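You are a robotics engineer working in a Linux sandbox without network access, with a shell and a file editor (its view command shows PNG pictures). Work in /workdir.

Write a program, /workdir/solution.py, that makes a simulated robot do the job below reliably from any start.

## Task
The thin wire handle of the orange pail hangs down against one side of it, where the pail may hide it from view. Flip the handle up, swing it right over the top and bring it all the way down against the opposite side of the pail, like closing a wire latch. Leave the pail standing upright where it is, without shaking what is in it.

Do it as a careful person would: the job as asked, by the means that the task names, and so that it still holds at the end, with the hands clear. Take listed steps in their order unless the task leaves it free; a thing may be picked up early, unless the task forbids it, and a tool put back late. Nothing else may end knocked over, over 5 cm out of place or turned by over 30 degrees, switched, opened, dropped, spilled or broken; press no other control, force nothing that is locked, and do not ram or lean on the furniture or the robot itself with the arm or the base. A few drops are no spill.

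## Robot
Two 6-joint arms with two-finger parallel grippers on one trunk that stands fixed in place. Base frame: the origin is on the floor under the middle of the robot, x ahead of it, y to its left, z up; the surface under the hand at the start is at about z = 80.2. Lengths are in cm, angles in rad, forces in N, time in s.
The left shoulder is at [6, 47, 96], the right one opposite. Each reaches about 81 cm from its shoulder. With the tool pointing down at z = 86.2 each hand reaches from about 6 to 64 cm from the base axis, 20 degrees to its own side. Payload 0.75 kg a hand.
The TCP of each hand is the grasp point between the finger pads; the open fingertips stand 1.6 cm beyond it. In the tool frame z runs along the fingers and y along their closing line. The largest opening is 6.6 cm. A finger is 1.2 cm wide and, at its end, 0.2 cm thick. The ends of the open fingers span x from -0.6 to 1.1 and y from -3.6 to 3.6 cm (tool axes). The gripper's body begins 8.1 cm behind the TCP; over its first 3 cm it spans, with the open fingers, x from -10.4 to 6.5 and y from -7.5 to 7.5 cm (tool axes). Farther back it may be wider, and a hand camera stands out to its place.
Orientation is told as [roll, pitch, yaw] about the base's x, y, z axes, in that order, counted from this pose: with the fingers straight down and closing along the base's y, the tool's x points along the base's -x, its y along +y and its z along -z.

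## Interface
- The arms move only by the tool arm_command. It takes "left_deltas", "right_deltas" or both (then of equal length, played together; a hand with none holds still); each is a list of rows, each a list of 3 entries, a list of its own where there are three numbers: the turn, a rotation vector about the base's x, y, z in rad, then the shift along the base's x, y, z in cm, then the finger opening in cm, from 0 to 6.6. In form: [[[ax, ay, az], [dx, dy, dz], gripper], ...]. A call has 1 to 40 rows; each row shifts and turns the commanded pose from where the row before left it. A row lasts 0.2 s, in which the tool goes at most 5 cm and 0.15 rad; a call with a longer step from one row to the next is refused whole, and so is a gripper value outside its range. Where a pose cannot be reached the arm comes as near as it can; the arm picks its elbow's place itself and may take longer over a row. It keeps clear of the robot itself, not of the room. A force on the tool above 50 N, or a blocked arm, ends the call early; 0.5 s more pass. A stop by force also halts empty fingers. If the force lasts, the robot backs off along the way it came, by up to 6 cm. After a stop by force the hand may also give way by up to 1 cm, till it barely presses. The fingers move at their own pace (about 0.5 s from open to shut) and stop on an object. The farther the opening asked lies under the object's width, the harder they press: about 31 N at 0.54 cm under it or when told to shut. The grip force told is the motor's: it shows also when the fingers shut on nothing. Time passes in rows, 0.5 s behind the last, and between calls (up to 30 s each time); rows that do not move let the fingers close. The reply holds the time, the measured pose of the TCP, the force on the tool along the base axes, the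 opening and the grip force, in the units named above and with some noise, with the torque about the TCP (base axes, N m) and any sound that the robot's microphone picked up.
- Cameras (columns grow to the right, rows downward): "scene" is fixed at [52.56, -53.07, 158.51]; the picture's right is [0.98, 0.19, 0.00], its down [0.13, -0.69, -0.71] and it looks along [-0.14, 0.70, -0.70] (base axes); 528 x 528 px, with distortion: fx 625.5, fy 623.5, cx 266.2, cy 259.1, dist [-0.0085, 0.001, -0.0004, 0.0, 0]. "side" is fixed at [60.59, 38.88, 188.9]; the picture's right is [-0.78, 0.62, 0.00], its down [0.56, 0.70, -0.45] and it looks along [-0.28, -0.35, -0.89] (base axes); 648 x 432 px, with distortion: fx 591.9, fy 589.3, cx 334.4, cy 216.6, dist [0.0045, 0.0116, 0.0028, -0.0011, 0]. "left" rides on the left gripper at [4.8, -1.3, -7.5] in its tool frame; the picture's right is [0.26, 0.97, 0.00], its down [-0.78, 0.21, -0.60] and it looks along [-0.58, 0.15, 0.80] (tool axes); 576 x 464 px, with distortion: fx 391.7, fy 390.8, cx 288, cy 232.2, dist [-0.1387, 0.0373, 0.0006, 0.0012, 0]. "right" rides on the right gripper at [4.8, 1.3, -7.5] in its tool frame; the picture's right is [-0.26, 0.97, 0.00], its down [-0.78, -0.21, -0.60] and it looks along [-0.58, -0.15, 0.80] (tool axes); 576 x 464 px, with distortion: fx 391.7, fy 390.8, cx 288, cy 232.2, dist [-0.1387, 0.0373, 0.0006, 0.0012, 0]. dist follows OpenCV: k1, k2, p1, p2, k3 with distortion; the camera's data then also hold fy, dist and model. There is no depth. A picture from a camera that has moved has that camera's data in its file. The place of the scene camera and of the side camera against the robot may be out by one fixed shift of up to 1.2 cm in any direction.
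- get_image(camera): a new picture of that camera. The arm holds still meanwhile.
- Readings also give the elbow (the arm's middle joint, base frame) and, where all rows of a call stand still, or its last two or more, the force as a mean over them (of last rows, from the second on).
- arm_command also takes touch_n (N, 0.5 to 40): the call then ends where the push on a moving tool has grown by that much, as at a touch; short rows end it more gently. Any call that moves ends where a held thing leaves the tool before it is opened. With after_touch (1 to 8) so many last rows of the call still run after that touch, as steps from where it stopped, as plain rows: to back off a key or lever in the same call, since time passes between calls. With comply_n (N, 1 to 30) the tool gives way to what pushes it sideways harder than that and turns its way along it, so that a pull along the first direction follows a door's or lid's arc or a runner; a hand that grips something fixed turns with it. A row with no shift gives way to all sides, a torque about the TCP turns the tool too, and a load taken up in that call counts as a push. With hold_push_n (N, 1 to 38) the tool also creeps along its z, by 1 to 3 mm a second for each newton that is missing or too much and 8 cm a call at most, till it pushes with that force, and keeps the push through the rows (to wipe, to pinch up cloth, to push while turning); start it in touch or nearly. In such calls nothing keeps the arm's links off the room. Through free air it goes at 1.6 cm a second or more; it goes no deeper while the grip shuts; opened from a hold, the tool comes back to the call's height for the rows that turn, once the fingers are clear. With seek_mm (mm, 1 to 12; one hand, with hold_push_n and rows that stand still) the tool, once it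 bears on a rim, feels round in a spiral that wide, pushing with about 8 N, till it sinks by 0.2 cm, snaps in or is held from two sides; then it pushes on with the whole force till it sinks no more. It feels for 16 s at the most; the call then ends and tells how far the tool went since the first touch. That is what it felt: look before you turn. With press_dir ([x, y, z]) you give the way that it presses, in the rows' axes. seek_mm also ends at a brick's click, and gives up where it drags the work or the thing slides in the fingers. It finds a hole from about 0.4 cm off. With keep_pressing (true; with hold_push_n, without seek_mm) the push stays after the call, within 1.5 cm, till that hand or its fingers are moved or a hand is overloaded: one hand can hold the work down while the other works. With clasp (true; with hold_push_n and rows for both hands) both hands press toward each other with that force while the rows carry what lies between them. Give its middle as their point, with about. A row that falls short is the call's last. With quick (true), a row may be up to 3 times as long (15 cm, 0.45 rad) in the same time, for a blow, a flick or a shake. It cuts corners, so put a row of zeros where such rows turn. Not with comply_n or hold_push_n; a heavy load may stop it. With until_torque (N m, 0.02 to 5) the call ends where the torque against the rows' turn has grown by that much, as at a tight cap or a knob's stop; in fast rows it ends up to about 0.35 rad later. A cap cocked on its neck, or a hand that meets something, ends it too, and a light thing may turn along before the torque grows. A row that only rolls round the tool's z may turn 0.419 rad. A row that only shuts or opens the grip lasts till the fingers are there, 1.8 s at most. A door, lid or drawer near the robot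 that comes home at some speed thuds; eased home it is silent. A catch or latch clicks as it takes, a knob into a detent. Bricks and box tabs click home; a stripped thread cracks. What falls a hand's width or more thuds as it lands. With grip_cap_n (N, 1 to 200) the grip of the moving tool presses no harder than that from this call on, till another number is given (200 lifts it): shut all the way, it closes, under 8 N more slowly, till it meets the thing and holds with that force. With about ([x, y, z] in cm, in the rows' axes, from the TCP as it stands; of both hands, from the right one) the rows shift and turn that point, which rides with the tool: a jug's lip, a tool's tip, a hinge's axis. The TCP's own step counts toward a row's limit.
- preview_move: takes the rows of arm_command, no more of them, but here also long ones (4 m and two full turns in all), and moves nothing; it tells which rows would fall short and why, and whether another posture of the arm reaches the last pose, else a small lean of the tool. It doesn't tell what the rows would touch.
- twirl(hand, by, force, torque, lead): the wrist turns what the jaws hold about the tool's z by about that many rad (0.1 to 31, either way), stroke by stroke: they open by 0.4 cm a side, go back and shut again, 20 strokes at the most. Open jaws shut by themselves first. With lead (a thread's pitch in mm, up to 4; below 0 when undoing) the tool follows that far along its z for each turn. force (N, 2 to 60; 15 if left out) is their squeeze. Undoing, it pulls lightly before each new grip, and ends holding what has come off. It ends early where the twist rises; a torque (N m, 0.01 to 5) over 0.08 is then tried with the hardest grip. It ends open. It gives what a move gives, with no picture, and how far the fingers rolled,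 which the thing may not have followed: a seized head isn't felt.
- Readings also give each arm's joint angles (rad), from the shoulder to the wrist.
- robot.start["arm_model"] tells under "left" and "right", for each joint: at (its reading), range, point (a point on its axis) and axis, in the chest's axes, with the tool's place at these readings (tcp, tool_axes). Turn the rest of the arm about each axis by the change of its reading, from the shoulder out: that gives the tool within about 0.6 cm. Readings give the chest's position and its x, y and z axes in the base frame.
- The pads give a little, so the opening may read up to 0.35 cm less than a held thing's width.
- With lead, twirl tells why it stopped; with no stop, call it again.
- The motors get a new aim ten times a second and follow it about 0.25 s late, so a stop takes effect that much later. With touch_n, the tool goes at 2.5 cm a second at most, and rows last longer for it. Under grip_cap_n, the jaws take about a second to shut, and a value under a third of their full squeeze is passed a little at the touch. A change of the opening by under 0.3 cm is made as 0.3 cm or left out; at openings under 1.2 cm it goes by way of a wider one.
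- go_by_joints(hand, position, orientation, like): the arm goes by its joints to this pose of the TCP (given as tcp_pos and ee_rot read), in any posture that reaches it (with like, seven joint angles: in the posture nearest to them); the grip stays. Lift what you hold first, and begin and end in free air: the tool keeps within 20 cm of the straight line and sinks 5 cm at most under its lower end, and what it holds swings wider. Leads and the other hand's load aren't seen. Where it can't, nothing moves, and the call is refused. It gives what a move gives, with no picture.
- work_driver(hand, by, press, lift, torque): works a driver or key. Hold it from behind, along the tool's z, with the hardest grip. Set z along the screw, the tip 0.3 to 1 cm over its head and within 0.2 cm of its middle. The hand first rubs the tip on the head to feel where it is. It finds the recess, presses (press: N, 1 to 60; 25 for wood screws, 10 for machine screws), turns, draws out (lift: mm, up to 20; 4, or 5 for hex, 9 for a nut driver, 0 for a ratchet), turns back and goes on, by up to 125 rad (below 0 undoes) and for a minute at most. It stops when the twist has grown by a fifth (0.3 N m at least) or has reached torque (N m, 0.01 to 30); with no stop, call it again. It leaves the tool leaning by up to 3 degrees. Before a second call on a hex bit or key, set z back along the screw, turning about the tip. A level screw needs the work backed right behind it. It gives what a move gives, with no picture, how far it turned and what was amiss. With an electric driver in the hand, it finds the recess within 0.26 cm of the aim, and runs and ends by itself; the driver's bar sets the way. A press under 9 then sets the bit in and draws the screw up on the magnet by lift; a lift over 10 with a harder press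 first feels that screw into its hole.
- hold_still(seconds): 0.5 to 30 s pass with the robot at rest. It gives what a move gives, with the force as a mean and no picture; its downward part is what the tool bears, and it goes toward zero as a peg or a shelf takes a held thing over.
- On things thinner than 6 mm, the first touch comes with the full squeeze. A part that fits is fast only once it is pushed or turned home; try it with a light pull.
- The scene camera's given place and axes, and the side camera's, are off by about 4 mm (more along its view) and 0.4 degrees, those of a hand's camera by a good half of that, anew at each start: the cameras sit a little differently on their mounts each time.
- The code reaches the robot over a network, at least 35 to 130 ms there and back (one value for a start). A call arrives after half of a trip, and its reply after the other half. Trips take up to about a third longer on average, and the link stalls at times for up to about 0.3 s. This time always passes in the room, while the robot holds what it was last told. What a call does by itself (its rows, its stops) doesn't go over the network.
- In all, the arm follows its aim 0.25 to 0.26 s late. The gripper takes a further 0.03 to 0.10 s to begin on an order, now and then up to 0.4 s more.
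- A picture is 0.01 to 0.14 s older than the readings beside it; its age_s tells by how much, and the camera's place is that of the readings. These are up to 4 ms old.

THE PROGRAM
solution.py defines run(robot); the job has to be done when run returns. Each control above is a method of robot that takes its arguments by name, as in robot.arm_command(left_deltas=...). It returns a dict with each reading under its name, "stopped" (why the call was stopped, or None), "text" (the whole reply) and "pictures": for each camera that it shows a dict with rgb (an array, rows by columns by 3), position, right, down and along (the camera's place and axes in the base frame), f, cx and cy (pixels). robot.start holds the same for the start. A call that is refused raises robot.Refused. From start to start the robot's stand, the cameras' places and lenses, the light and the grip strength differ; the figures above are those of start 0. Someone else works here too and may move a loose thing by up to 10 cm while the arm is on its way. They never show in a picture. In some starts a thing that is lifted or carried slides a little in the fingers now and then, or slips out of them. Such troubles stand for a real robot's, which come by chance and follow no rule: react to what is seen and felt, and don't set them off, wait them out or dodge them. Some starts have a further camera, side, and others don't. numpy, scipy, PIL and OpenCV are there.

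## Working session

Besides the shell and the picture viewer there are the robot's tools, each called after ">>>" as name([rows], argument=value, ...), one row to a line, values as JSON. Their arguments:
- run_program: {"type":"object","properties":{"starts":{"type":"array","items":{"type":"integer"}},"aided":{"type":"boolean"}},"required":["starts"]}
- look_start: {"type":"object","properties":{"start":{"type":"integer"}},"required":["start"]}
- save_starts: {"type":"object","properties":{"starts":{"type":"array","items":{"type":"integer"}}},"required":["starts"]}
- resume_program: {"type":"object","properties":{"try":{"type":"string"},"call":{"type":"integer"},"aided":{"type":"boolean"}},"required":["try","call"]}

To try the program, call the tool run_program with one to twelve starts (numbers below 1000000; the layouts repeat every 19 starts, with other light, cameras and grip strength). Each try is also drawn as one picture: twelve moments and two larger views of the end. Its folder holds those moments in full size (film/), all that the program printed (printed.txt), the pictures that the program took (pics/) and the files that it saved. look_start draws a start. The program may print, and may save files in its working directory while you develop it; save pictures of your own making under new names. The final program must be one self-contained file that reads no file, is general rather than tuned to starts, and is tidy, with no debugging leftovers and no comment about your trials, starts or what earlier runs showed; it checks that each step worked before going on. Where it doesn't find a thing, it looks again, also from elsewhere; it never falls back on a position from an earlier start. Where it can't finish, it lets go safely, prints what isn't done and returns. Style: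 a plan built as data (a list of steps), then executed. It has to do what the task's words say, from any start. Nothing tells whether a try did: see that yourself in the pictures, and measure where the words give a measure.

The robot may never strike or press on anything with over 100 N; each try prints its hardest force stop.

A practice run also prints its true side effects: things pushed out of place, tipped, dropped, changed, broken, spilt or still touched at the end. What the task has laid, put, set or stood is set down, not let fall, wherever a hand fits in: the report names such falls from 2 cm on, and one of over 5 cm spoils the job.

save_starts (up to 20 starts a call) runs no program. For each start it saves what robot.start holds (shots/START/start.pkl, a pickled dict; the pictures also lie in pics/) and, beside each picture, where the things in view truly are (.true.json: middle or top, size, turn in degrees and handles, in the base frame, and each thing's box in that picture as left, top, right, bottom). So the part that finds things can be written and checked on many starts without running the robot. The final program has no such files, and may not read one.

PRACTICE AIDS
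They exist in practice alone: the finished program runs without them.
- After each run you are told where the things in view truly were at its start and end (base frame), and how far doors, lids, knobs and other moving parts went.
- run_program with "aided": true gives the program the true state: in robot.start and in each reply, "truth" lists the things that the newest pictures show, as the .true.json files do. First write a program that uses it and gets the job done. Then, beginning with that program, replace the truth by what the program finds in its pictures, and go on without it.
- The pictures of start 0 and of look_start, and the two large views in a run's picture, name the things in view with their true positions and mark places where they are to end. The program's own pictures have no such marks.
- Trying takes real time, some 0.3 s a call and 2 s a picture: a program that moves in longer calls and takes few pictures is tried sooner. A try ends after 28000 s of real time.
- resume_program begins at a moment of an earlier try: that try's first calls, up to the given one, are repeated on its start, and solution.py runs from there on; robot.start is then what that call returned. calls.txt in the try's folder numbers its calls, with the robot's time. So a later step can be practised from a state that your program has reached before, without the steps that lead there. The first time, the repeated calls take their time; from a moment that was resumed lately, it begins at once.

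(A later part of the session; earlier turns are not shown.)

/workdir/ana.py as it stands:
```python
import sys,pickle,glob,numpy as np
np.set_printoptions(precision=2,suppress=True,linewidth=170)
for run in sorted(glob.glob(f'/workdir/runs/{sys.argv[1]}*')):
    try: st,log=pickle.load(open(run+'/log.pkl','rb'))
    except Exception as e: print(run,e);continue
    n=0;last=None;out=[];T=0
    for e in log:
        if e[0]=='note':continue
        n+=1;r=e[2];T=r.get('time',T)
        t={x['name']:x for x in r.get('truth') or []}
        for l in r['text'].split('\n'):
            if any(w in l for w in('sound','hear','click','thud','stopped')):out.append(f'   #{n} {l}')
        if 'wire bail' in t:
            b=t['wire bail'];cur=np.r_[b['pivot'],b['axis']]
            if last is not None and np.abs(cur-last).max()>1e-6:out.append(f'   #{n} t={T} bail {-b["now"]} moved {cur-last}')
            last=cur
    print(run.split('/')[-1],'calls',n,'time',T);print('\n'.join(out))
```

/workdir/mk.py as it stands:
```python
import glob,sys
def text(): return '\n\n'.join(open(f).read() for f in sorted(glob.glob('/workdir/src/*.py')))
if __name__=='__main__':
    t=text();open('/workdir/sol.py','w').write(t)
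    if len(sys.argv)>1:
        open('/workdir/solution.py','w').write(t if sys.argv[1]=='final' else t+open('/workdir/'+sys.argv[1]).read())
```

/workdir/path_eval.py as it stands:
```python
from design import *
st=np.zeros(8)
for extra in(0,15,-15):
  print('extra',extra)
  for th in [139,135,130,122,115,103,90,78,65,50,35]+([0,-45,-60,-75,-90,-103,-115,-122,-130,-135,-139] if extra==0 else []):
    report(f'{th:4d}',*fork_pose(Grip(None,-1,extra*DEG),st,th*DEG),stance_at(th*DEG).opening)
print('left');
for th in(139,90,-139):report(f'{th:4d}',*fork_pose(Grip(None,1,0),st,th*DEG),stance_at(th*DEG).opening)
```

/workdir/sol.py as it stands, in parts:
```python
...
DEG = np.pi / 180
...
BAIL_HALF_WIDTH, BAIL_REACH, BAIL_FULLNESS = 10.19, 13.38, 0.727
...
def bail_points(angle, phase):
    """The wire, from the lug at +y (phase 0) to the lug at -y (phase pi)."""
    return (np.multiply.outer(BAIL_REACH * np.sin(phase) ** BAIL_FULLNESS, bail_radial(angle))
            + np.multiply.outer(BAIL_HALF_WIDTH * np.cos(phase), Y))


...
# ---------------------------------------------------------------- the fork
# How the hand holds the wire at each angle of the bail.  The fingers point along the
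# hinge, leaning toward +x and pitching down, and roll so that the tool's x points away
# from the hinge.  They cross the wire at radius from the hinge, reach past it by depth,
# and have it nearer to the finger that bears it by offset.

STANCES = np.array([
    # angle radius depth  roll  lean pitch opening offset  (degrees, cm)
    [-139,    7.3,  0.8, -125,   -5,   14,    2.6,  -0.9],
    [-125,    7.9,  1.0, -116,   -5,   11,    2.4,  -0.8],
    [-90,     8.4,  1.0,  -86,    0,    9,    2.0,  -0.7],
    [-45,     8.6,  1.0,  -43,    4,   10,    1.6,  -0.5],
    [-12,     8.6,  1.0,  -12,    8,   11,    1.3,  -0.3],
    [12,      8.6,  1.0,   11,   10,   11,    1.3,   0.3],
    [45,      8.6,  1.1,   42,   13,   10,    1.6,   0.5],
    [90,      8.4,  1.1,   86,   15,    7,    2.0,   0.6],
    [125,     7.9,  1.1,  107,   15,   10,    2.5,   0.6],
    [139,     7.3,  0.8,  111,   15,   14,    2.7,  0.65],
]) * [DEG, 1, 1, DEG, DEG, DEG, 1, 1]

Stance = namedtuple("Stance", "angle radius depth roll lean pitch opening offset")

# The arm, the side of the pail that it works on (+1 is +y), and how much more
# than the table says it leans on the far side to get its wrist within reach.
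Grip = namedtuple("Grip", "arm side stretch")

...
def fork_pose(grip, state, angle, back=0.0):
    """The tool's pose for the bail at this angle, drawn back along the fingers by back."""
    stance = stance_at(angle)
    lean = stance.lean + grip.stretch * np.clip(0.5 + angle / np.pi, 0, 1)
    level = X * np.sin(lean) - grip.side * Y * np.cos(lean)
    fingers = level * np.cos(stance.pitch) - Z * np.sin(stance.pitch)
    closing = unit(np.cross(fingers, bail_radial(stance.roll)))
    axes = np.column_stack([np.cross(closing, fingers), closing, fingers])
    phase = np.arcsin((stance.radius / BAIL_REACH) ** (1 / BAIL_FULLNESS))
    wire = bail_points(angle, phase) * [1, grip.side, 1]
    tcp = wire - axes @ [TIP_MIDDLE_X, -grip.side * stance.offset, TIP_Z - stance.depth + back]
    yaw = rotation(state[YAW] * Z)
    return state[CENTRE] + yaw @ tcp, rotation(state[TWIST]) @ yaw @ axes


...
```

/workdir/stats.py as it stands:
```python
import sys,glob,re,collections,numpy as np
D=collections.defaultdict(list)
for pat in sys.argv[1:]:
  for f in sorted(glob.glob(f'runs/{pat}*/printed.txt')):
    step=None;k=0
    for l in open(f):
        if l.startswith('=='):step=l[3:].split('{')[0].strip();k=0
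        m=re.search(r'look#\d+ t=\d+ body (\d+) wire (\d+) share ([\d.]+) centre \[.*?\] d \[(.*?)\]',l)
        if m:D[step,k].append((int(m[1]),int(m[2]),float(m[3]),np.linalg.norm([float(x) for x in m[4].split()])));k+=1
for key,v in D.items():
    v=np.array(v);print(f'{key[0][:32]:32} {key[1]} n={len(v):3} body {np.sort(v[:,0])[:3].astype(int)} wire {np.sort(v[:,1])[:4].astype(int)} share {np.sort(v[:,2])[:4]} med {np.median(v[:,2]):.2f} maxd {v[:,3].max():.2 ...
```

```bash
cd /workdir && cp -r src src_v1 && python3 - <<'EOF'
p='src/f_fork.py';s=open(p).read()
a=s.index("# How the hand holds");b=s.index("# The arm, the side")
s=s[:a]+'''# How the hand holds the wire at each angle of the bail.  The fingers point along the
# hinge, leaning toward +x and pitching down, and roll so that the tool's x points away
# from the hinge.  They reach past the wire by depth, and have it nearer to the finger
# that bears it by offset.  They stay on one spot of the wire, because a finger that
# slides along it would drag a light pail.

HOLD_PHASE = 30.7 * DEG
STANCES = np.array([
    # angle depth  roll  lean pitch opening offset  (degrees, cm)
    [-139,   0.8, -125,   -5,   14,    2.6,  -0.9],
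    [-125,   1.0, -116,   -5,   11,    2.4,  -0.8],
    [-90,    1.0,  -86,    0,    9,    2.0,  -0.7],
    [-45,    1.0,  -43,    4,   10,    1.6,  -0.5],
    [-12,    1.0,  -12,    8,   11,    1.3,  -0.3],
    [12,     1.0,   11,   10,   11,    1.3,   0.3],
    [45,     1.1,   42,   13,   10,    1.6,   0.5],
    [90,     1.1,   86,   15,    7,    2.0,   0.6],
    [125,    1.1,  107,   15,   10,    2.5,   0.6],
    [139,   0.85,  111,   15,   14,    2.7,   0.65],
]) * [DEG, 1, DEG, DEG, DEG, 1, 1]

Stance = namedtuple("Stance", "angle depth roll lean pitch opening offset")

'''+s[b:]
s=s.replace("""    phase = np.arcsin((stance.radius / BAIL_REACH) ** (1 / BAIL_FULLNESS))
    wire = bail_points(angle, phase)""","""    wire = bail_points(angle, HOLD_PHASE)""")
open(p,'w').write(s)
EOF
python3 mk.py dbg.py && python3 - <<'EOF'
from sol import *
print(bail_points(0,HOLD_PHASE))
EOF
python3 path_eval.py | head -26
```

```text
[0.         8.76189465 8.20721033]
extra 0
 139 | clear  0.88 hold  1.53 blocks  113.0.. 129.1 | clear  0.83 hold  0.62 blocks  140.0.. 150.2 | body  4.5 table  5.2
 135 | clear  1.06 hold  1.51 blocks  108.8.. 124.6 | clear  0.98 hold  0.71 blocks  136.2.. 146.7 | body  4.4 table  5.4
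 130 | clear  1.28 hold  1.49 blocks  104.5.. 119.2 | clear  1.17 hold  0.82 blocks  131.4.. 142.2 | body  4.3 table  5.6
 122 | clear  1.57 hold  1.45 blocks   96.5.. 110.8 | clear  1.48 hold  0.94 blocks  123.6.. 134.5 | body  4.3 table  6.3
 115 | clear  1.40 hold  1.43 blocks   90.3.. 103.8 | clear  1.77 hold  0.96 blocks  116.6.. 127.1 | body  4.4 table  7.2
 103 | clear  1.35 hold  1.38 blocks   78.4..  92.8 | clear  2.09 hold  1.01 blocks  104.5.. 114.7 | body  4.6 table  8.9
  90 | clear  1.29 hold  1.33 blocks   66.6..  80.9 | clear  1.64 hold  1.06 blocks   91.4.. 100.6 | body  4.9 table 10.4
  78 | clear  0.90 hold  1.42 blocks   54.9..  69.5 | clear  1.59 hold  1.05 blocks   79.2..  87.7 | body  5.2 table 11.9
  65 | clear  1.70 hold  1.48 blocks   42.4..  57.3 | clear  1.18 hold  1.05 blocks   65.7..  74.1 | body  5.7 table 13.8
  50 | clear  3.10 hold  1.51 blocks   28.1..  42.9 | clear  1.94 hold  1.06 blocks   50.3..  58.4 | body  6.4 table 14.8
  35 | clear  4.14 hold  1.45 blocks   15.7..  28.8 | clear  3.16 hold  1.05 blocks   35.3..  42.9 | body  7.1 table 15.0
   0 | clear  4.89 hold  1.19 blocks  -12.3..  -2.7 | clear  4.91 hold  0.98 blocks    3.2..  10.0 | body  8.6 table 15.7
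 -45 | clear  2.37 hold  1.07 blocks  -53.1.. -45.8 | clear  3.57 hold  1.16 blocks  -37.7.. -28.9 | body  8.5 table 15.2
 -60 | clear  1.17 hold  1.06 blocks  -68.1.. -60.8 | clear  2.28 hold  1.24 blocks  -51.9.. -42.2 | body  8.1 table 14.6
 -75 | clear  1.38 hold  1.05 blocks  -83.1.. -75.7 | clear  1.00 hold  1.30 blocks  -66.1.. -55.5 | body  7.6 table 12.6
 -90 | clear  1.55 hold  1.04 blocks  -98.5.. -90.7 | clear  1.16 hold  1.33 blocks  -80.2.. -68.9 | body  7.1 table 10.9
-103 | clear  1.95 hold  1.02 blocks -112.0..-103.9 | clear  1.30 hold  1.38 blocks  -92.3.. -80.3 | body  6.5 table  9.2
-115 | clear  1.71 hold  1.00 blocks -124.5..-116.0 | clear  1.38 hold  1.39 blocks -103.5.. -90.8 | body  6.0 table  7.4
-122 | clear  1.44 hold  0.99 blocks -131.8..-123.0 | clear  1.66 hold  1.38 blocks -109.9.. -96.7 | body  5.7 table  6.6
-130 | clear  1.12 hold  0.92 blocks -140.0..-130.9 | clear  1.46 hold  1.37 blocks -117.2..-103.9 | body  5.5 table  5.9
-135 | clear  0.93 hold  0.85 blocks -144.6..-135.7 | clear  1.31 hold  1.36 blocks -121.5..-108.2 | body  5.4 table  5.7
-139 | clear  0.78 hold  0.80 blocks -148.6..-139.7 | clear  1.16 hold  1.35 blocks -124.9..-111.7 | body  5.3 table  5.5
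extra 15
 139 | clear  1.14 hold  1.31 blocks  111.6.. 132.3 | clear  0.89 hold  0.61 blocks  139.6.. 152.5 | body  2.7 table  5.2
 135 | clear  1.34 hold  1.28 blocks  107.7.. 127.2 | clear  1.07 hold  0.68 blocks  135.5.. 149.1 | body  2.6 table  5.4
```

>>> run_program(starts=[109,5015,9,1], aided=true)

```text
start 109: the program ran to its end; ended at 108 s after 74 calls; force stops 0; side effects: none; picture: runs/018_start109/film.png
truly, at the start (base frame, cm): wire bail middle [63.1, -14.7, 89.5], turned to -139.0 degrees (shut 139.0, open 0.0); vice jaw middle [32.9, 70.2, 86.1], slid to 0.0 (shut 0.0, open 8.0); vice screw bar middle [25.5, 70.8, 83.7], turned to 0.0 degrees (shut 0.0, open 200.0); paint pail middle [57.8, -14.3, 88.6], turned -95.0 degrees
truly, at the end (base frame, cm): wire bail middle [52.5, -13.0, 89.5], turned to 139.0 degrees (shut 139.0, open 0.0); vice jaw middle [32.9, 70.2, 86.1], slid to 0.0 (shut 0.0, open 8.0); vice screw bar middle [25.5, 70.8, 83.7], turned to 0.0 degrees (shut 0.0, open 200.0); paint pail middle [57.9, -13.4, 88.6], turned -94.0 degrees
truly, parts that move: wire bail turns from 139 (shut) to 0 (open) degrees: -139 at the start, -139 to 139 on the way, 139 at the end; vice jaw slides from 0 (shut) to 80 (open) mm: 0 at the start, 0 to 0 on the way, 0 at the end; vice screw bar turns from 0 (shut) to 200 (open) degrees: 0 at the start, 0 to 0 on the way, 0 at the end
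19   2.13  -1.64  -1.85] | true [ 57.4 -13.7  95.6] -5.8 -78.7
== bring the bail down {'angles': [105, 124]}
   look#59 t=82 body 85 wire 20 share 0.74 centre [ 59.07 -14.94  96.35] d [ 0.48  0.29 -0.32] yaw,bail,twist [  -7.27 -103.87    2.01   -1.9    -1.51] | true [ 57.7 -13.6  95.6] -4.0 -102.9
   look#62 t=85 body 87 wire 31 share 0.83 centre [ 59.17 -14.61  96.36] d [0.1  0.33 0.  ] yaw,bail,twist [  -5.38 -124.67    2.09   -1.98   -1.53] | true [ 57.9 -13.4  95.6] -4.0 -124.6
== lay the bail against the wall {'angles': [141]}
   look#65 t=87 body 95 wire 35 share 0.89 centre [ 59.1  -14.48  96.38] d [-0.07  0.13  0.03] yaw,bail,twist [  -5.04 -139.03    2.24   -2.     -1.6 ] | true [ 57.9 -13.4  95.6] -4.0 -139.0
== draw the fingers out {}
   look#68 t=92 body 107 wire 28 share 0.78 centre [ 59.11 -14.43  96.44] d [0.01 0.05 0.06] yaw,bail,twist [  -4.7  -139.01    2.25   -2.38   -1.75] | true [ 57.9 -13.4  95.6] -4.0 -139.0
The bail lies against the opposite side of the pail.
.........................................................................................................................................................................................................................................................................................................................................................................................................................................................................................................................................................................................................................................................................................................................................................................................................................................................................................................................................................................................................................................................................................................................................................................................................................................................................................................................................................................................................................................................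...................................................................................................

start 5015: the program ran to its end; ended at 112 s after 75 calls; force stops 0; side effects: none; picture: runs/018_start5015/film.png
truly, at the start (base frame, cm): wire bail middle [62.7, -16.3, 90.5], turned to -139.0 degrees (shut 139.0, open 0.0); vice jaw middle [34.9, 69.4, 87.1], slid to 0.0 (shut 0.0, open 8.0); vice screw bar middle [27.5, 70.3, 84.7], turned to 0.0 degrees (shut 0.0, open 200.0); paint pail middle [57.4, -15.7, 89.6], turned -97.0 degrees
truly, at the end (base frame, cm): wire bail middle [51.9, -14.9, 90.5], turned to 139.0 degrees (shut 139.0, open 0.0); vice jaw middle [34.9, 69.4, 87.1], slid to 0.0 (shut 0.0, open 8.0); vice screw bar middle [27.5, 70.3, 84.7], turned to 0.0 degrees (shut 0.0, open 200.0); paint pail middle [57.2, -15.6, 89.6], turned -97.0 degrees
truly, parts that move: wire bail turns from 139 (shut) to 0 (open) degrees: -139 at the start, -139 to 139 on the way, 139 at the end; vice jaw slides from 0 (shut) to 80 (open) mm: 0 at the start, 0 to 0 on the way, 0 at the end; vice screw bar turns from 0 (shut) to 200 (open) degrees: 0 at the start, 0 to 0 on the way, 0 at the end
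 ] | true [ 57.2 -15.6  96.6] -6.9 -78.7
== bring the bail down {'angles': [105, 124]}
   look#60 t=85 body 86 wire 22 share 0.74 centre [ 57.9  -16.16  97.15] d [ 0.05  0.04 -0.08] yaw,bail,twist [  -7.4  -105.04    1.08   -0.1    -0.4 ] | true [ 57.2 -15.6  96.6] -6.9 -104.7
   look#63 t=88 body 86 wire 30 share 0.82 centre [ 57.91 -16.13  97.13] d [ 0.01  0.03 -0.02] yaw,bail,twist [  -7.46 -125.23    1.1    -0.15   -0.43] | true [ 57.2 -15.6  96.6] -6.9 -125.1
== lay the bail against the wall {'angles': [141]}
   look#66 t=91 body 85 wire 36 share 0.79 centre [ 57.89 -16.13  97.11] d [-0.02  0.   -0.02] yaw,bail,twist [  -7.53 -139.07    1.11   -0.16   -0.42] | true [ 57.2 -15.6  96.6] -6.9 -139.0
== draw the fingers out {}
   look#69 t=95 body 108 wire 28 share 0.79 centre [ 57.9  -16.03  97.13] d [0.01 0.1  0.02] yaw,bail,twist [  -7.09 -138.93    1.19   -0.44   -0.46] | true [ 57.2 -15.6  96.6] -6.9 -139.0
      reach [0.47]
The bail lies against the opposite side of the pail.
.........................................................................................................................................................................................................................................................................................................................................................................................................................................................................................................................................................................................................................................................................................................................................................................................................................................................................................................................................................................................................................................................................................................................................................................................................................................................................................................................................................................................................................................................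...................................................................................................

start 9: the program ran to its end; ended at 111 s after 75 calls; force stops 0; side effects: none; picture: runs/018_start9/film.png
truly, at the start (base frame, cm): wire bail middle [62.2, -13.3, 91.2], turned to -139.0 degrees (shut 139.0, open 0.0); vice jaw middle [30.5, 71.0, 87.8], slid to 0.0 (shut 0.0, open 8.0); vice screw bar middle [23.0, 71.5, 85.4], turned to 0.0 degrees (shut 0.0, open 200.0); paint pail middle [56.9, -13.0, 90.4], turned -94.0 degrees
truly, at the end (base frame, cm): wire bail middle [51.5, -12.5, 91.2], turned to 139.0 degrees (shut 139.0, open 0.0); vice jaw middle [30.5, 71.0, 87.8], slid to 0.0 (shut 0.0, open 8.0); vice screw bar middle [23.0, 71.5, 85.4], turned to 0.0 degrees (shut 0.0, open 200.0); paint pail middle [56.8, -12.9, 90.4], turned -94.0 degrees
truly, parts that move: wire bail turns from 139 (shut) to 0 (open) degrees: -139 at the start, -139 to 139 on the way, 139 at the end; vice jaw slides from 0 (shut) to 80 (open) mm: 0 at the start, 0 to 0 on the way, 0 at the end; vice screw bar turns from 0 (shut) to 200 (open) degrees: 0 at the start, 0 to 0 on the way, 0 at the end
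2    3.18  -1.7   -3.63] | true [ 56.8 -12.9  97.3] -4.0 -79.6
== bring the bail down {'angles': [105, 124]}
   look#60 t=84 body 88 wire 20 share 0.76 centre [ 58.92 -15.05  98.51] d [ 0.2   0.07 -0.14] yaw,bail,twist [  -5.41 -105.41    2.95   -1.8    -3.55] | true [ 56.8 -12.9  97.3] -4.0 -105.4
   look#63 t=87 body 90 wire 29 share 0.87 centre [ 58.92 -14.8   98.56] d [0.   0.25 0.05] yaw,bail,twist [  -5.72 -126.21    2.96   -1.85   -3.63] | true [ 56.8 -12.9  97.3] -4.0 -126.1
== lay the bail against the wall {'angles': [141]}
   look#66 t=90 body 90 wire 32 share 0.86 centre [ 58.85 -14.73  98.57] d [-0.07  0.07  0.01] yaw,bail,twist [  -5.64 -139.07    3.02   -1.91   -3.65] | true [ 56.8 -12.9  97.3] -4.0 -139.0
== draw the fingers out {}
   look#69 t=94 body 110 wire 27 share 0.81 centre [ 58.87 -14.54  98.72] d [0.01 0.19 0.15] yaw,bail,twist [  -5.23 -139.13    3.23   -2.55   -3.84] | true [ 56.8 -12.9  97.3] -4.0 -139.0
The bail lies against the opposite side of the pail.
.........................................................................................................................................................................................................................................................................................................................................................................................................................................................................................................................................................................................................................................................................................................................................................................................................................................................................................................................................................................................................................................................................................................................................................................................................................................................................................................................................................................................................................................................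...................................................................................................

start 1: the program ran to its end; ended at 108 s after 75 calls; force stops 0; side effects: none; picture: runs/018_start1/film.png
truly, at the start (base frame, cm): wire bail middle [64.7, -19.1, 90.7], turned to -139.0 degrees (shut 139.0, open 0.0); vice jaw middle [37.6, 66.8, 87.4], slid to 0.0 (shut 0.0, open 8.0); vice screw bar middle [30.1, 67.7, 85.0], turned to 0.0 degrees (shut 0.0, open 200.0)
truly, at the end (base frame, cm): wire bail middle [54.1, -17.8, 90.7], turned to 139.0 degrees (shut 139.0, open 0.0); vice jaw middle [37.6, 66.8, 87.4], slid to 0.0 (shut 0.0, open 8.0); vice screw bar middle [30.1, 67.7, 85.0], turned to 0.0 degrees (shut 0.0, open 200.0)
truly, parts that move: wire bail turns from 139 (shut) to 0 (open) degrees: -139 at the start, -139 to 139 on the way, 139 at the end; vice jaw slides from 0 (shut) to 80 (open) mm: 0 at the start, 0 to 0 on the way, 0 at the end; vice screw bar turns from 0 (shut) to 200 (open) degrees: 0 at the start, 0 to 0 on the way, 0 at the end
 true [ 59.4 -18.5  96.9] -7.5 -77.8
== bring the bail down {'angles': [105, 124]}
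   look#60 t=82 body 90 wire 25 share 0.77 centre [ 59.14 -18.13  96.63] d [ 0.02  0.03 -0.04] yaw,bail,twist [  -6.27 -105.81   -1.59   -3.72    1.25] | true [ 59.4 -18.5  96.9] -7.5 -105.4
   look#63 t=85 body 94 wire 36 share 0.85 centre [ 59.07 -18.21  96.68] d [-0.07 -0.07  0.05] yaw,bail,twist [  -6.37 -126.37   -1.34   -3.74    1.28] | true [ 59.4 -18.5  96.9] -7.5 -126.2
== lay the bail against the wall {'angles': [141]}
   look#66 t=88 body 101 wire 39 share 0.87 centre [ 59.04 -18.22  96.65] d [-0.03 -0.02 -0.03] yaw,bail,twist [  -6.35 -139.13   -1.18   -3.83    1.31] | true [ 59.4 -18.5  96.9] -7.5 -139.0
== draw the fingers out {}
   look#69 t=92 body 111 wire 28 share 0.80 centre [ 59.04 -18.21  96.68] d [-0.    0.02  0.03] yaw,bail,twist [  -6.22 -138.9    -1.     -3.91    1.32] | true [ 59.4 -18.5  96.9] -7.5 -139.0
      reach [0.73]
The bail lies against the opposite side of the pail.
............................................................................................................................................................................................................................................................................................................................................................................................................................................................................................................................................................................................................................................................................................................................................................................................................................................................................................................................................................................................................................................................................................................................................................................................................................................................................................................................................................................................................................................................................................................................................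................
```

```bash
cd /workdir && python3 stats.py 018; python3 ana.py 018; grep -h "Could not\|state" runs/018*/printed.txt; cut -c1-200 runs/018_start109/printed.txt
```

```text
move to the wire                 0 n=  4 body [78 79 81] wire [21 22 29 30] share [0.7  0.7  0.72 0.74] med 0.71 maxd 0.94
come nearer                      0 n=  4 body [68 69 75] wire [36 38 38 38] share [0.61 0.63 0.66 0.7 ] med 0.65 maxd 0.16
rehearse the lift, to learn the  0 n=  4 body [54 55 59] wire [32 33 33 35] share [0.53 0.54 0.57 0.59] med 0.55 maxd 0.28
stop before the wire             0 n=  4 body [62 64 64] wire [31 34 34 35] share [0.59 0.6  0.6  0.6 ] med 0.60 maxd 0.18
take the wire between the finger 0 n=  4 body [34 34 35] wire [29 30 31 32] share [0.41 0.44 0.45 0.45] med 0.45 maxd 0.13
take the wire between the finger 1 n=  4 body [18 18 20] wire [21 22 24 26] share [0.28 0.28 0.29 0.3 ] med 0.29 maxd 0.08
flip the bail up                 0 n=  4 body [22 22 22] wire [18 20 23 24] share [0.35 0.35 0.35 0.41] med 0.35 maxd 0.09
flip the bail up                 1 n=  4 body [15 17 25] wire [ 5  8 20 22] share [0.31 0.35 0.54 0.54] med 0.45 maxd 0.15
swing the bail over the top      0 n=  4 body [29 29 31] wire [0 7 8 8] share [0.59 0.62 0.63 0.65] med 0.62 maxd 0.30
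swing the bail over the top      1 n=  4 body [39 41 41] wire [ 7 13 13 16] share [0.71 0.76 0.79 0.92] med 0.78 maxd 0.31
swing the bail over the top      2 n=  4 body [65 69 69] wire [16 17 19 20] share [0.77 0.83 0.83 0.85] med 0.83 maxd 0.30
swing the bail over the top      3 n=  4 body [38 41 43] wire [17 18 18 21] share [0.47 0.53 0.55 0.57] med 0.54 maxd 0.31
bring the bail down              0 n=  4 body [85 86 88] wire [20 20 22 25] share [0.74 0.74 0.76 0.77] med 0.75 maxd 0.65
bring the bail down              1 n=  4 body [86 87 90] wire [29 30 31 36] share [0.82 0.83 0.85 0.87] med 0.84 maxd 0.34
lay the bail against the wall    0 n=  4 body [85 90 95] wire [32 35 36 39] share [0.79 0.86 0.87 0.89] med 0.86 maxd 0.15
draw the fingers out             0 n=  4 body [107 108 110] wire [27 28 28 28] share [0.78 0.79 0.8  0.81] med 0.80 maxd 0.24
018_start1 calls 75 time 108.2
   #36 t=51.5 bail 64.0 moved [ 0.    0.    0.   -0.01  0.    0.  ]
018_start109 calls 74 time 108.2
   #26 t=39.5 bail 131.8 moved [0.   0.1  0.   0.01 0.   0.  ]
   #27 t=40.6 bail 123.5 moved [0.   0.1  0.   0.01 0.   0.  ]
   #29 t=42.1 bail 113.2 moved [0.  0.1 0.  0.  0.  0. ]
   #30 t=43.5 bail 107.1 moved [-0.1  0.   0.   0.   0.   0. ]
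   #32 t=44.9 bail 97.9 moved [ 0.    0.    0.   -0.01  0.    0.  ]
   #33 t=46.5 bail 90.1 moved [-0.1  0.1  0.   0.   0.   0. ]
   #36 t=51.4 bail 63.9 moved [-0.1  -0.1   0.   -0.01  0.    0.  ]
   #38 t=53.3 bail 51.9 moved [0.  0.1 0.  0.  0.  0. ]
   #39 t=55.0 bail 42.7 moved [-0.1   0.    0.   -0.01  0.    0.  ]
   #40 t=56.6 bail 34.7 moved [0.   0.   0.   0.   0.01 0.  ]
   #42 t=58.3 bail 25.3 moved [-0.1   0.1   0.   -0.02  0.    0.  ]
   #43 t=59.8 bail 16.0 moved [-0.1  0.   0.   0.   0.   0. ]
   #50 t=70.0 bail -43.1 moved [0.1  0.   0.   0.01 0.   0.  ]
   #53 t=75.0 bail -70.0 moved [0.1  0.1  0.   0.01 0.   0.  ]
   #56 t=78.4 bail -85.7 moved [ 0.2   0.1   0.    0.02 -0.01  0.  ]
   #57 t=80.0 bail -94.3 moved [0.1  0.   0.   0.01 0.   0.  ]
   #60 t=83.2 bail -114.3 moved [0.2  0.2  0.   0.01 0.   0.  ]
   #61 t=84.7 bail -124.5 moved [ 0.    0.    0.   -0.01  0.    0.  ]
018_start5015 calls 75 time 112.3
   #28 t=43.1 bail 123.4 moved [0.   0.1  0.   0.01 0.   0.  ]
   #33 t=47.8 bail 97.8 moved [ 0.    0.    0.    0.   -0.01  0.  ]
   #35 t=50.8 bail 78.1 moved [0.   0.   0.   0.   0.01 0.  ]
   #36 t=52.5 bail 70.0 moved [ 0.    0.    0.   -0.01  0.    0.  ]
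   #37 t=54.1 bail 64.1 moved [-0.1   0.    0.   -0.01  0.    0.  ]
   #40 t=57.9 bail 43.2 moved [-0.1  0.   0.   0.   0.   0. ]
018_start9 calls 75 time 110.5
   #27 t=41.0 bail 133.2 moved [0.   0.1  0.   0.01 0.   0.  ]
   #37 t=53.2 bail 64.9 moved [-0.1   0.    0.   -0.01  0.    0.  ]
   state [ 58.92 -19.21  96.9 ] [0. 0. 0. 0. 0.] None
   state [ 58.92 -19.21  96.9 ] [0. 0. 0. 0. 0.] ('right', np.float64(5.0))
   state [ 58.14 -14.6   95.65] [0. 0. 0. 0. 0.] None
   state [ 58.14 -14.6   95.65] [0. 0. 0. 0. 0.] ('right', np.float64(5.0))
   state [ 57.45 -16.03  96.61] [0. 0. 0. 0. 0.] None
   state [ 57.45 -16.03  96.61] [0. 0. 0. 0. 0.] ('right', np.float64(5.0))
   state [ 56.36 -13.49  98.07] [0. 0. 0. 0. 0.] None
   state [ 56.36 -13.49  98.07] [0. 0. 0. 0. 0.] ('right', np.float64(5.0))
== find the pail {}
   state [ 58.14 -14.6   95.65] [0. 0. 0. 0. 0.] None
== bring a hand beside the pail {}
   state [ 58.14 -14.6   95.65] [0. 0. 0. 0. 0.] ('right', np.float64(5.0))
== see that the pail is still there {}
== find the bail {}
      reach [1.53]
== move to the wire {'back': 14}
   look#15 t=28 body 78 wire 21 share 0.70 centre [ 58.83 -15.68  96.24] d [ 0.19 -0.42 -0.36] yaw,bail,twist [ -5.07 139.01   1.25  -2.41  -2.07] | true [ 57.8 -14.3  95.6] -5.1 139.0
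== come nearer {'back': 8}
   look#17 t=30 body 68 wire 38 share 0.61 centre [ 58.8  -15.75  96.33] d [-0.03 -0.07  0.09] yaw,bail,twist [ -5.35 139.01   1.24  -2.28  -2.04] | true [ 57.8 -14.3  95.6] -5.1 139.0
== rehearse the lift, to learn the arm's lags {'back': 5, 'ahead': 35}
   look#19 t=32 body 55 wire 32 share 0.54 centre [ 58.89 -15.84  96.45] d [ 0.09 -0.08  0.12] yaw,bail,twist [ -5.86 138.97   1.42  -1.95  -1.83] | true [ 57.8 -14.3  95.6] -5.1 139.0
== stop before the wire {'back': 4}
   look#21 t=34 body 64 wire 34 share 0.60 centre [ 58.9  -15.75  96.33] d [ 0.01  0.08 -0.12] yaw,bail,twist [ -5.87 139.02   1.28  -1.99  -1.78] | true [ 57.8 -14.3  95.6] -5.1 139.0
== take the wire between the fingers {}
   look#23 t=36 body 34 wire 30 share 0.44 centre [ 58.87 -15.65  96.39] d [-0.03  0.1   0.06] yaw,bail,twist [ -5.56 139.47   1.28  -1.96  -1.89] | true [ 57.8 -14.3  95.6] -5.1 139.0
   look#25 t=38 body 20 wire 26 share 0.30 centre [ 58.87 -15.65  96.4 ] d [0.01 0.   0.01] yaw,bail,twist [ -5.46 139.63   1.3   -1.95  -1.88] | true [ 57.8 -14.3  95.6] -5.1 139.0
== flip the bail up {'angles': [-122, -105]}
   look#28 t=41 body 22 wire 24 share 0.35 centre [ 58.84 -15.61  96.42] d [-0.04  0.04  0.02] yaw,bail,twist [ -5.38 123.42   1.45  -1.77  -1.97] | true [ 57.8 -14.1  95.6] -4.0 123.5
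   look#31 t=44 body 17 wire 5 share 0.35 centre [ 58.73 -15.64  96.47] d [-0.1  -0.03  0.05] yaw,bail,twist [ -5.54 105.23   1.61  -1.73  -1.86] | true [ 57.7 -14.   95.6] -4.0 107.1
== swing the bail over the top {'angles': [-60, -30, 35, 80]}
   look#37 t=51 body 29 wire 8 share 0.62 centre [ 58.67 -15.43  96.68] d [-0.06  0.21  0.21] yaw,bail,twist [-6.05 63.05  1.14 -1.56 -2.01] | true [ 57.5 -14.   95.6] -5.1 63.9
   look#41 t=57 body 41 wire 13 share 0.79 centre [ 58.53 -15.2   96.74] d [-0.15  0.23  0.06] yaw,bail,twist [-6.31 32.94  1.64 -1.22 -1.66] | true [ 57.4 -13.9  95.6] -5.8 34.7
   look#49 t=68 body 69 wire 17 share 0.83 centre [ 58.31 -15.19  96.79] d [-0.22  0.01  0.05] yaw,bail,twist [ -7.97 -32.39   1.98  -1.39  -1.73] | true [ 57.2 -13.8  95.6] -6.9 -31.6
   look#55 t=77 body 38 wire 18 share 0.47 centre [ 58.59 -15.24  96.68] d [ 0.28 -0.04 -0.11] yaw,bail,twist [ -7.97 -80.19   2.13  -1.64  -1.85] | true [ 57.4 -13.7  95.6] -5.8 -78.7
== bring the bail down {'angles': [105, 124]}
   look#59 t=82 body 85 wire 20 share 0.74 centre [ 59.07 -14.94  96.35] d [ 0.48  0.29 -0.32] yaw,bail,twist [  -7.27 -103.87    2.01   -1.9    -1.51] | true [ 57.7 -13.6  95.6] -4.0 -102.9
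   look#62 t=85 body 87 wire 31 share 0.83 centre [ 59.17 -14.61  96.36] d [0.1  0.33 0.  ] yaw,bail,twist [  -5.38 -124.67    2.09   -1.98   -1.53] | true [ 57.9 -13.4  95.6] -4.0 -124.6
== lay the bail against the wall {'angles': [141]}
   look#65 t=87 body 95 wire 35 share 0.89 centre [ 59.1  -14.48  96.38] d [-0.07  0.13  0.03] yaw,bail,twist [  -5.04 -139.03    2.24   -2.     -1.6 ] | true [ 57.9 -13.4  95.6] -4.0 -139.0
== draw the fingers out {}
   look#68 t=92 body 107 wire 28 share 0.78 centre [ 59.11 -14.43  96.44] d [0.01 0.05 0.06] yaw,bail,twist [  -4.7  -139.01    2.25   -2.38   -1.75] | true [ 57.9 -13.4  95.6] -4.0 -139.0
The bail lies against the opposite side of the pail.
........................................................................................................................................................................................................
```

```bash
cd /workdir && sed -i 's/    \[139,   0.85,  111,/    [139,    0.85, 111,/' src/f_fork.py && python3 mk.py final && python3 -c "import solution" && md5sum solution.py && sed -n '/- the fork/,/^def stance_at/p' solution.py
```

```text
23e599cde13e86ff23dc94e256f2b926  solution.py
# ---------------------------------------------------------------- the fork
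# How the hand holds the wire at each angle of the bail.  The fingers point along the
# hinge, leaning toward +x and pitching down, and roll so that the tool's x points away
# from the hinge.  They reach past the wire by depth, and have it nearer to the finger
# that bears it by offset.  They stay on one spot of the wire, because a finger that
# slides along it would drag a light pail.

HOLD_PHASE = 30.7 * DEG
STANCES = np.array([
    # angle depth  roll  lean pitch opening offset  (degrees, cm)
    [-139,   0.8, -125,   -5,   14,    2.6,  -0.9],
    [-125,   1.0, -116,   -5,   11,    2.4,  -0.8],
    [-90,    1.0,  -86,    0,    9,    2.0,  -0.7],
    [-45,    1.0,  -43,    4,   10,    1.6,  -0.5],
    [-12,    1.0,  -12,    8,   11,    1.3,  -0.3],
    [12,     1.0,   11,   10,   11,    1.3,   0.3],
    [45,     1.1,   42,   13,   10,    1.6,   0.5],
    [90,     1.1,   86,   15,    7,    2.0,   0.6],
    [125,    1.1,  107,   15,   10,    2.5,   0.6],
    [139,    0.85, 111,   15,   14,    2.7,   0.65],
]) * [DEG, 1, DEG, DEG, DEG, 1, 1]

Stance = namedtuple("Stance", "angle depth roll lean pitch opening offset")

# The arm, the side of the pail that it works on (+1 is +y), and how much more
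# than the table says it leans on the far side to get its wrist within reach.
Grip = namedtuple("Grip", "arm side stretch")


def stance_at(angle):
```

>>> run_program(starts=[200,201,202,203,204,205,206,207,208,209,210,211])

```text
start 200: the program ran to its end; ended at 110 s after 75 calls; force stops 0; side effects: none; picture: runs/019_start200/film.png
truly, at the start (base frame, cm): wire bail middle [59.6, 8.4, 90.2], turned to -139.0 degrees (shut 139.0, open 0.0); paint pail middle [54.3, 8.1, 89.3], turned -86.0 degrees
truly, at the end (base frame, cm): wire bail middle [49.0, 7.7, 90.2], turned to 139.0 degrees (shut 139.0, open 0.0); paint pail middle [54.3, 8.1, 89.3], turned -86.0 degrees
truly, parts that move: wire bail turns from 139 (shut) to 0 (open) degrees: -139 at the start, -139 to 139 on the way, 139 at the end
The bail lies against the opposite side of the pail.

start 201: the program ran to its end; ended at 110 s after 76 calls; force stops 0; side effects: none; picture: runs/019_start201/film.png
truly, at the start (base frame, cm): wire bail middle [63.4, -17.5, 91.2], turned to -139.0 degrees (shut 139.0, open 0.0); vice jaw middle [35.5, 68.2, 87.9], slid to 0.0 (shut 0.0, open 8.0); vice screw bar middle [28.1, 69.0, 85.5], turned to 0.0 degrees (shut 0.0, open 200.0); paint pail middle [58.1, -16.9, 90.4], turned -96.0 degrees
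truly, at the end (base frame, cm): wire bail middle [52.8, -16.3, 91.2], turned to 139.0 degrees (shut 139.0, open 0.0); vice jaw middle [35.5, 68.2, 87.9], slid to 0.0 (shut 0.0, open 8.0); vice screw bar middle [28.1, 69.0, 85.5], turned to 0.0 degrees (shut 0.0, open 200.0)
truly, parts that move: wire bail turns from 139 (shut) to 0 (open) degrees: -139 at the start, -139 to 139 on the way, 139 at the end; vice jaw slides from 0 (shut) to 80 (open) mm: 0 at the start, 0 to 0 on the way, 0 at the end; vice screw bar turns from 0 (shut) to 200 (open) degrees: 0 at the start, 0 to 0 on the way, 0 at the end
The bail lies against the opposite side of the pail.

start 202: the program ran to its end; ended at 117 s after 75 calls; force stops 0; side effects: none; picture: runs/019_start202/film.png
truly, at the start (base frame, cm): wire bail middle [60.8, -9.1, 90.4], turned to -139.0 degrees (shut 139.0, open 0.0); vice jaw middle [27.7, 74.7, 87.0], slid to 0.0 (shut 0.0, open 8.0); paint pail middle [55.5, -8.8, 89.5], turned -93.0 degrees; vice screw bar middle [20.3, 75.1, 84.6], turned to 0.0 degrees (shut 0.0, open 200.0); old toothbrush middle [58.6, 51.1, 80.9], turned -8.0 degrees
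truly, at the end (base frame, cm): wire bail middle [50.2, -8.5, 90.4], turned to 139.0 degrees (shut 139.0, open 0.0); vice jaw middle [27.7, 74.7, 87.0], slid to 0.0 (shut 0.0, open 8.0); paint pail middle [55.5, -8.7, 89.5], turned -93.0 degrees; vice screw bar middle [20.3, 75.1, 84.6], turned to 0.0 degrees (shut 0.0, open 200.0); old toothbrush middle [58.6, 51.1, 80.9], turned -8.0 degrees
truly, parts that move: wire bail turns from 139 (shut) to 0 (open) degrees: -139 at the start, -139 to 139 on the way, 139 at the end; vice jaw slides from 0 (shut) to 80 (open) mm: 0 at the start, 0 to 0 on the way, 0 at the end; vice screw bar turns from 0 (shut) to 200 (open) degrees: 0 at the start, 0 to 0 on the way, 0 at the end
The bail lies against the opposite side of the pail.

start 203: the program ran to its end; ended at 109 s after 76 calls; force stops 0; side effects: none; picture: runs/019_start203/film.png
truly, at the start (base frame, cm): wire bail middle [54.5, -1.1, 91.1], turned to -139.0 degrees (shut 139.0, open 0.0); old toothbrush middle [49.1, 58.9, 81.5], turned -5.0 degrees; wire brush middle [57.4, -51.1, 82.7], turned -18.0 degrees
truly, at the end (base frame, cm): wire bail middle [42.8, 0.1, 91.1], turned to 139.0 degrees (shut 139.0, open 0.0); old toothbrush middle [49.1, 58.9, 81.5], turned -5.0 degrees; wire brush middle [57.4, -51.1, 82.7], turned -18.0 degrees
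truly, parts that move: wire bail turns from 139 (shut) to 0 (open) degrees: -139 at the start, -139 to 139 on the way, 139 at the end
The bail lies against the opposite side of the pail.

start 204: the program ran to its end; ended at 115 s after 75 calls; force stops 0; side effects: none; picture: runs/019_start204/film.png
truly, at the start (base frame, cm): wire bail middle [63.1, -14.7, 89.5], turned to -139.0 degrees (shut 139.0, open 0.0); vice jaw middle [32.9, 70.2, 86.1], slid to 0.0 (shut 0.0, open 8.0); vice screw bar middle [25.5, 70.8, 83.7], turned to 0.0 degrees (shut 0.0, open 200.0); paint pail middle [57.8, -14.3, 88.6], turned -95.0 degrees
truly, at the end (base frame, cm): wire bail middle [52.5, -13.8, 89.5], turned to 139.0 degrees (shut 139.0, open 0.0); vice jaw middle [32.9, 70.2, 86.1], slid to 0.0 (shut 0.0, open 8.0); vice screw bar middle [25.5, 70.8, 83.7], turned to 0.0 degrees (shut 0.0, open 200.0); paint pail middle [57.8, -14.3, 88.6], turned -95.0 degrees
truly, parts that move: wire bail turns from 139 (shut) to 0 (open) degrees: -139 at the start, -139 to 139 on the way, 139 at the end; vice jaw slides from 0 (shut) to 80 (open) mm: 0 at the start, 0 to 0 on the way, 0 at the end; vice screw bar turns from 0 (shut) to 200 (open) degrees: 0 at the start, 0 to 0 on the way, 0 at the end
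The bail lies against the opposite side of the pail.

start 205: the program ran to its end; ended at 117 s after 80 calls; force stops 0; side effects: none; picture: runs/019_start205/film.png
truly, at the start (base frame, cm): wire bail middle [62.4, 8.0, 89.7], turned to -139.0 degrees (shut 139.0, open 0.0); paint pail middle [57.0, 7.7, 88.9], turned -86.0 degrees
truly, at the end (base frame, cm): wire bail middle [51.7, 7.4, 89.7], turned to 139.0 degrees (shut 139.0, open 0.0); paint pail middle [57.0, 7.7, 88.9], turned -86.0 degrees
truly, parts that move: wire bail turns from 139 (shut) to 0 (open) degrees: -139 at the start, -139 to 139 on the way, 139 at the end
The bail lies against the opposite side of the pail.

start 206: the program ran to its end; ended at 115 s after 77 calls; force stops 0; side effects: none; picture: runs/019_start206/film.png
truly, at the start (base frame, cm): wire bail middle [63.7, -16.3, 90.1], turned to -139.0 degrees (shut 139.0, open 0.0); vice jaw middle [34.8, 69.0, 86.8], slid to 0.0 (shut 0.0, open 8.0); vice screw bar middle [27.3, 69.8, 84.4], turned to 0.0 degrees (shut 0.0, open 200.0); paint pail middle [58.4, -15.8, 89.3], turned -96.0 degrees
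truly, at the end (base frame, cm): wire bail middle [53.1, -15.3, 90.1], turned to 139.0 degrees (shut 139.0, open 0.0); vice jaw middle [34.8, 69.0, 86.8], slid to 0.0 (shut 0.0, open 8.0); vice screw bar middle [27.3, 69.8, 84.4], turned to 0.0 degrees (shut 0.0, open 200.0)
truly, parts that move: wire bail turns from 139 (shut) to 0 (open) degrees: -139 at the start, -139 to 139 on the way, 139 at the end; vice jaw slides from 0 (shut) to 80 (open) mm: 0 at the start, 0 to 0 on the way, 0 at the end; vice screw bar turns from 0 (shut) to 200 (open) degrees: 0 at the start, 0 to 0 on the way, 0 at the end
The bail lies against the opposite side of the pail.

start 207: the program ran to its end; ended at 118 s after 79 calls; force stops 0; side effects: none; picture: runs/019_start207/film.png
truly, at the start (base frame, cm): wire bail middle [61.9, 7.7, 89.8], turned to -139.0 degrees (shut 139.0, open 0.0); paint pail middle [56.6, 7.3, 89.0], turned -86.0 degrees
truly, at the end (base frame, cm): wire bail middle [51.3, 7.0, 89.8], turned to 139.0 degrees (shut 139.0, open 0.0); paint pail middle [56.6, 7.3, 89.0], turned -86.0 degrees
truly, parts that move: wire bail turns from 139 (shut) to 0 (open) degrees: -139 at the start, -139 to 139 on the way, 139 at the end
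The bail lies against the opposite side of the pail.

start 208: the program ran to its end; ended at 115 s after 77 calls; force stops 0; side effects: none; picture: runs/019_start208/film.png
truly, at the start (base frame, cm): wire bail middle [62.7, -16.3, 90.5], turned to -139.0 degrees (shut 139.0, open 0.0); vice jaw middle [34.9, 69.4, 87.1], slid to 0.0 (shut 0.0, open 8.0); vice screw bar middle [27.5, 70.3, 84.7], turned to 0.0 degrees (shut 0.0, open 200.0); paint pail middle [57.4, -15.7, 89.6], turned -97.0 degrees
truly, at the end (base frame, cm): wire bail middle [52.1, -15.1, 90.5], turned to 139.0 degrees (shut 139.0, open 0.0); vice jaw middle [34.9, 69.4, 87.1], slid to 0.0 (shut 0.0, open 8.0); vice screw bar middle [27.5, 70.3, 84.7], turned to 0.0 degrees (shut 0.0, open 200.0); paint pail middle [57.4, -15.7, 89.6], turned -97.0 degrees
truly, parts that move: wire bail turns from 139 (shut) to 0 (open) degrees: -139 at the start, -139 to 139 on the way, 139 at the end; vice jaw slides from 0 (shut) to 80 (open) mm: 0 at the start, 0 to 0 on the way, 0 at the end; vice screw bar turns from 0 (shut) to 200 (open) degrees: 0 at the start, 0 to 0 on the way, 0 at the end
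The bail lies against the opposite side of the pail.

start 209: the program ran to its end; ended at 113 s after 74 calls; force stops 0; side effects: none; picture: runs/019_start209/film.png
truly, at the start (base frame, cm): wire bail middle [62.0, -9.1, 90.6], turned to -139.0 degrees (shut 139.0, open 0.0); vice jaw middle [31.7, 75.7, 87.2], slid to 0.0 (shut 0.0, open 8.0); vice screw bar middle [24.2, 76.4, 84.8], turned to 0.0 degrees (shut 0.0, open 200.0)
truly, at the end (base frame, cm): wire bail middle [51.3, -8.2, 90.6], turned to 139.0 degrees (shut 139.0, open 0.0); vice jaw middle [31.7, 75.7, 87.2], slid to 0.0 (shut 0.0, open 8.0); vice screw bar middle [24.2, 76.4, 84.8], turned to 0.0 degrees (shut 0.0, open 200.0)
truly, parts that move: wire bail turns from 139 (shut) to 0 (open) degrees: -139 at the start, -139 to 139 on the way, 139 at the end; vice jaw slides from 0 (shut) to 80 (open) mm: 0 at the start, 0 to 0 on the way, 0 at the end; vice screw bar turns from 0 (shut) to 200 (open) degrees: 0 at the start, 0 to 0 on the way, 0 at the end
The bail lies against the opposite side of the pail.

start 210: the program ran to its end; ended at 117 s after 75 calls; force stops 0; side effects: none; picture: runs/019_start210/film.png
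truly, at the start (base frame, cm): wire bail middle [64.7, -19.1, 90.7], turned to -139.0 degrees (shut 139.0, open 0.0); vice jaw middle [37.6, 66.8, 87.4], slid to 0.0 (shut 0.0, open 8.0); vice screw bar middle [30.1, 67.7, 85.0], turned to 0.0 degrees (shut 0.0, open 200.0)
truly, at the end (base frame, cm): wire bail middle [54.1, -17.8, 90.7], turned to 139.0 degrees (shut 139.0, open 0.0); vice jaw middle [37.6, 66.8, 87.4], slid to 0.0 (shut 0.0, open 8.0); vice screw bar middle [30.1, 67.7, 85.0], turned to 0.0 degrees (shut 0.0, open 200.0)
truly, parts that move: wire bail turns from 139 (shut) to 0 (open) degrees: -139 at the start, -139 to 139 on the way, 139 at the end; vice jaw slides from 0 (shut) to 80 (open) mm: 0 at the start, 0 to 0 on the way, 0 at the end; vice screw bar turns from 0 (shut) to 200 (open) degrees: 0 at the start, 0 to 0 on the way, 0 at the end
The bail lies against the opposite side of the pail.

start 211: the program ran to its end; ended at 113 s after 75 calls; force stops 0; side effects: none; picture: runs/019_start211/film.png
truly, at the start (base frame, cm): wire bail middle [60.1, 9.8, 91.0], turned to -139.0 degrees (shut 139.0, open 0.0)
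truly, at the end (base frame, cm): wire bail middle [49.4, 8.9, 91.0], turned to 139.0 degrees (shut 139.0, open 0.0)
truly, parts that move: wire bail turns from 139 (shut) to 0 (open) degrees: -139 at the start, -139 to 139 on the way, 139 at the end
The bail lies against the opposite side of the pail.
```

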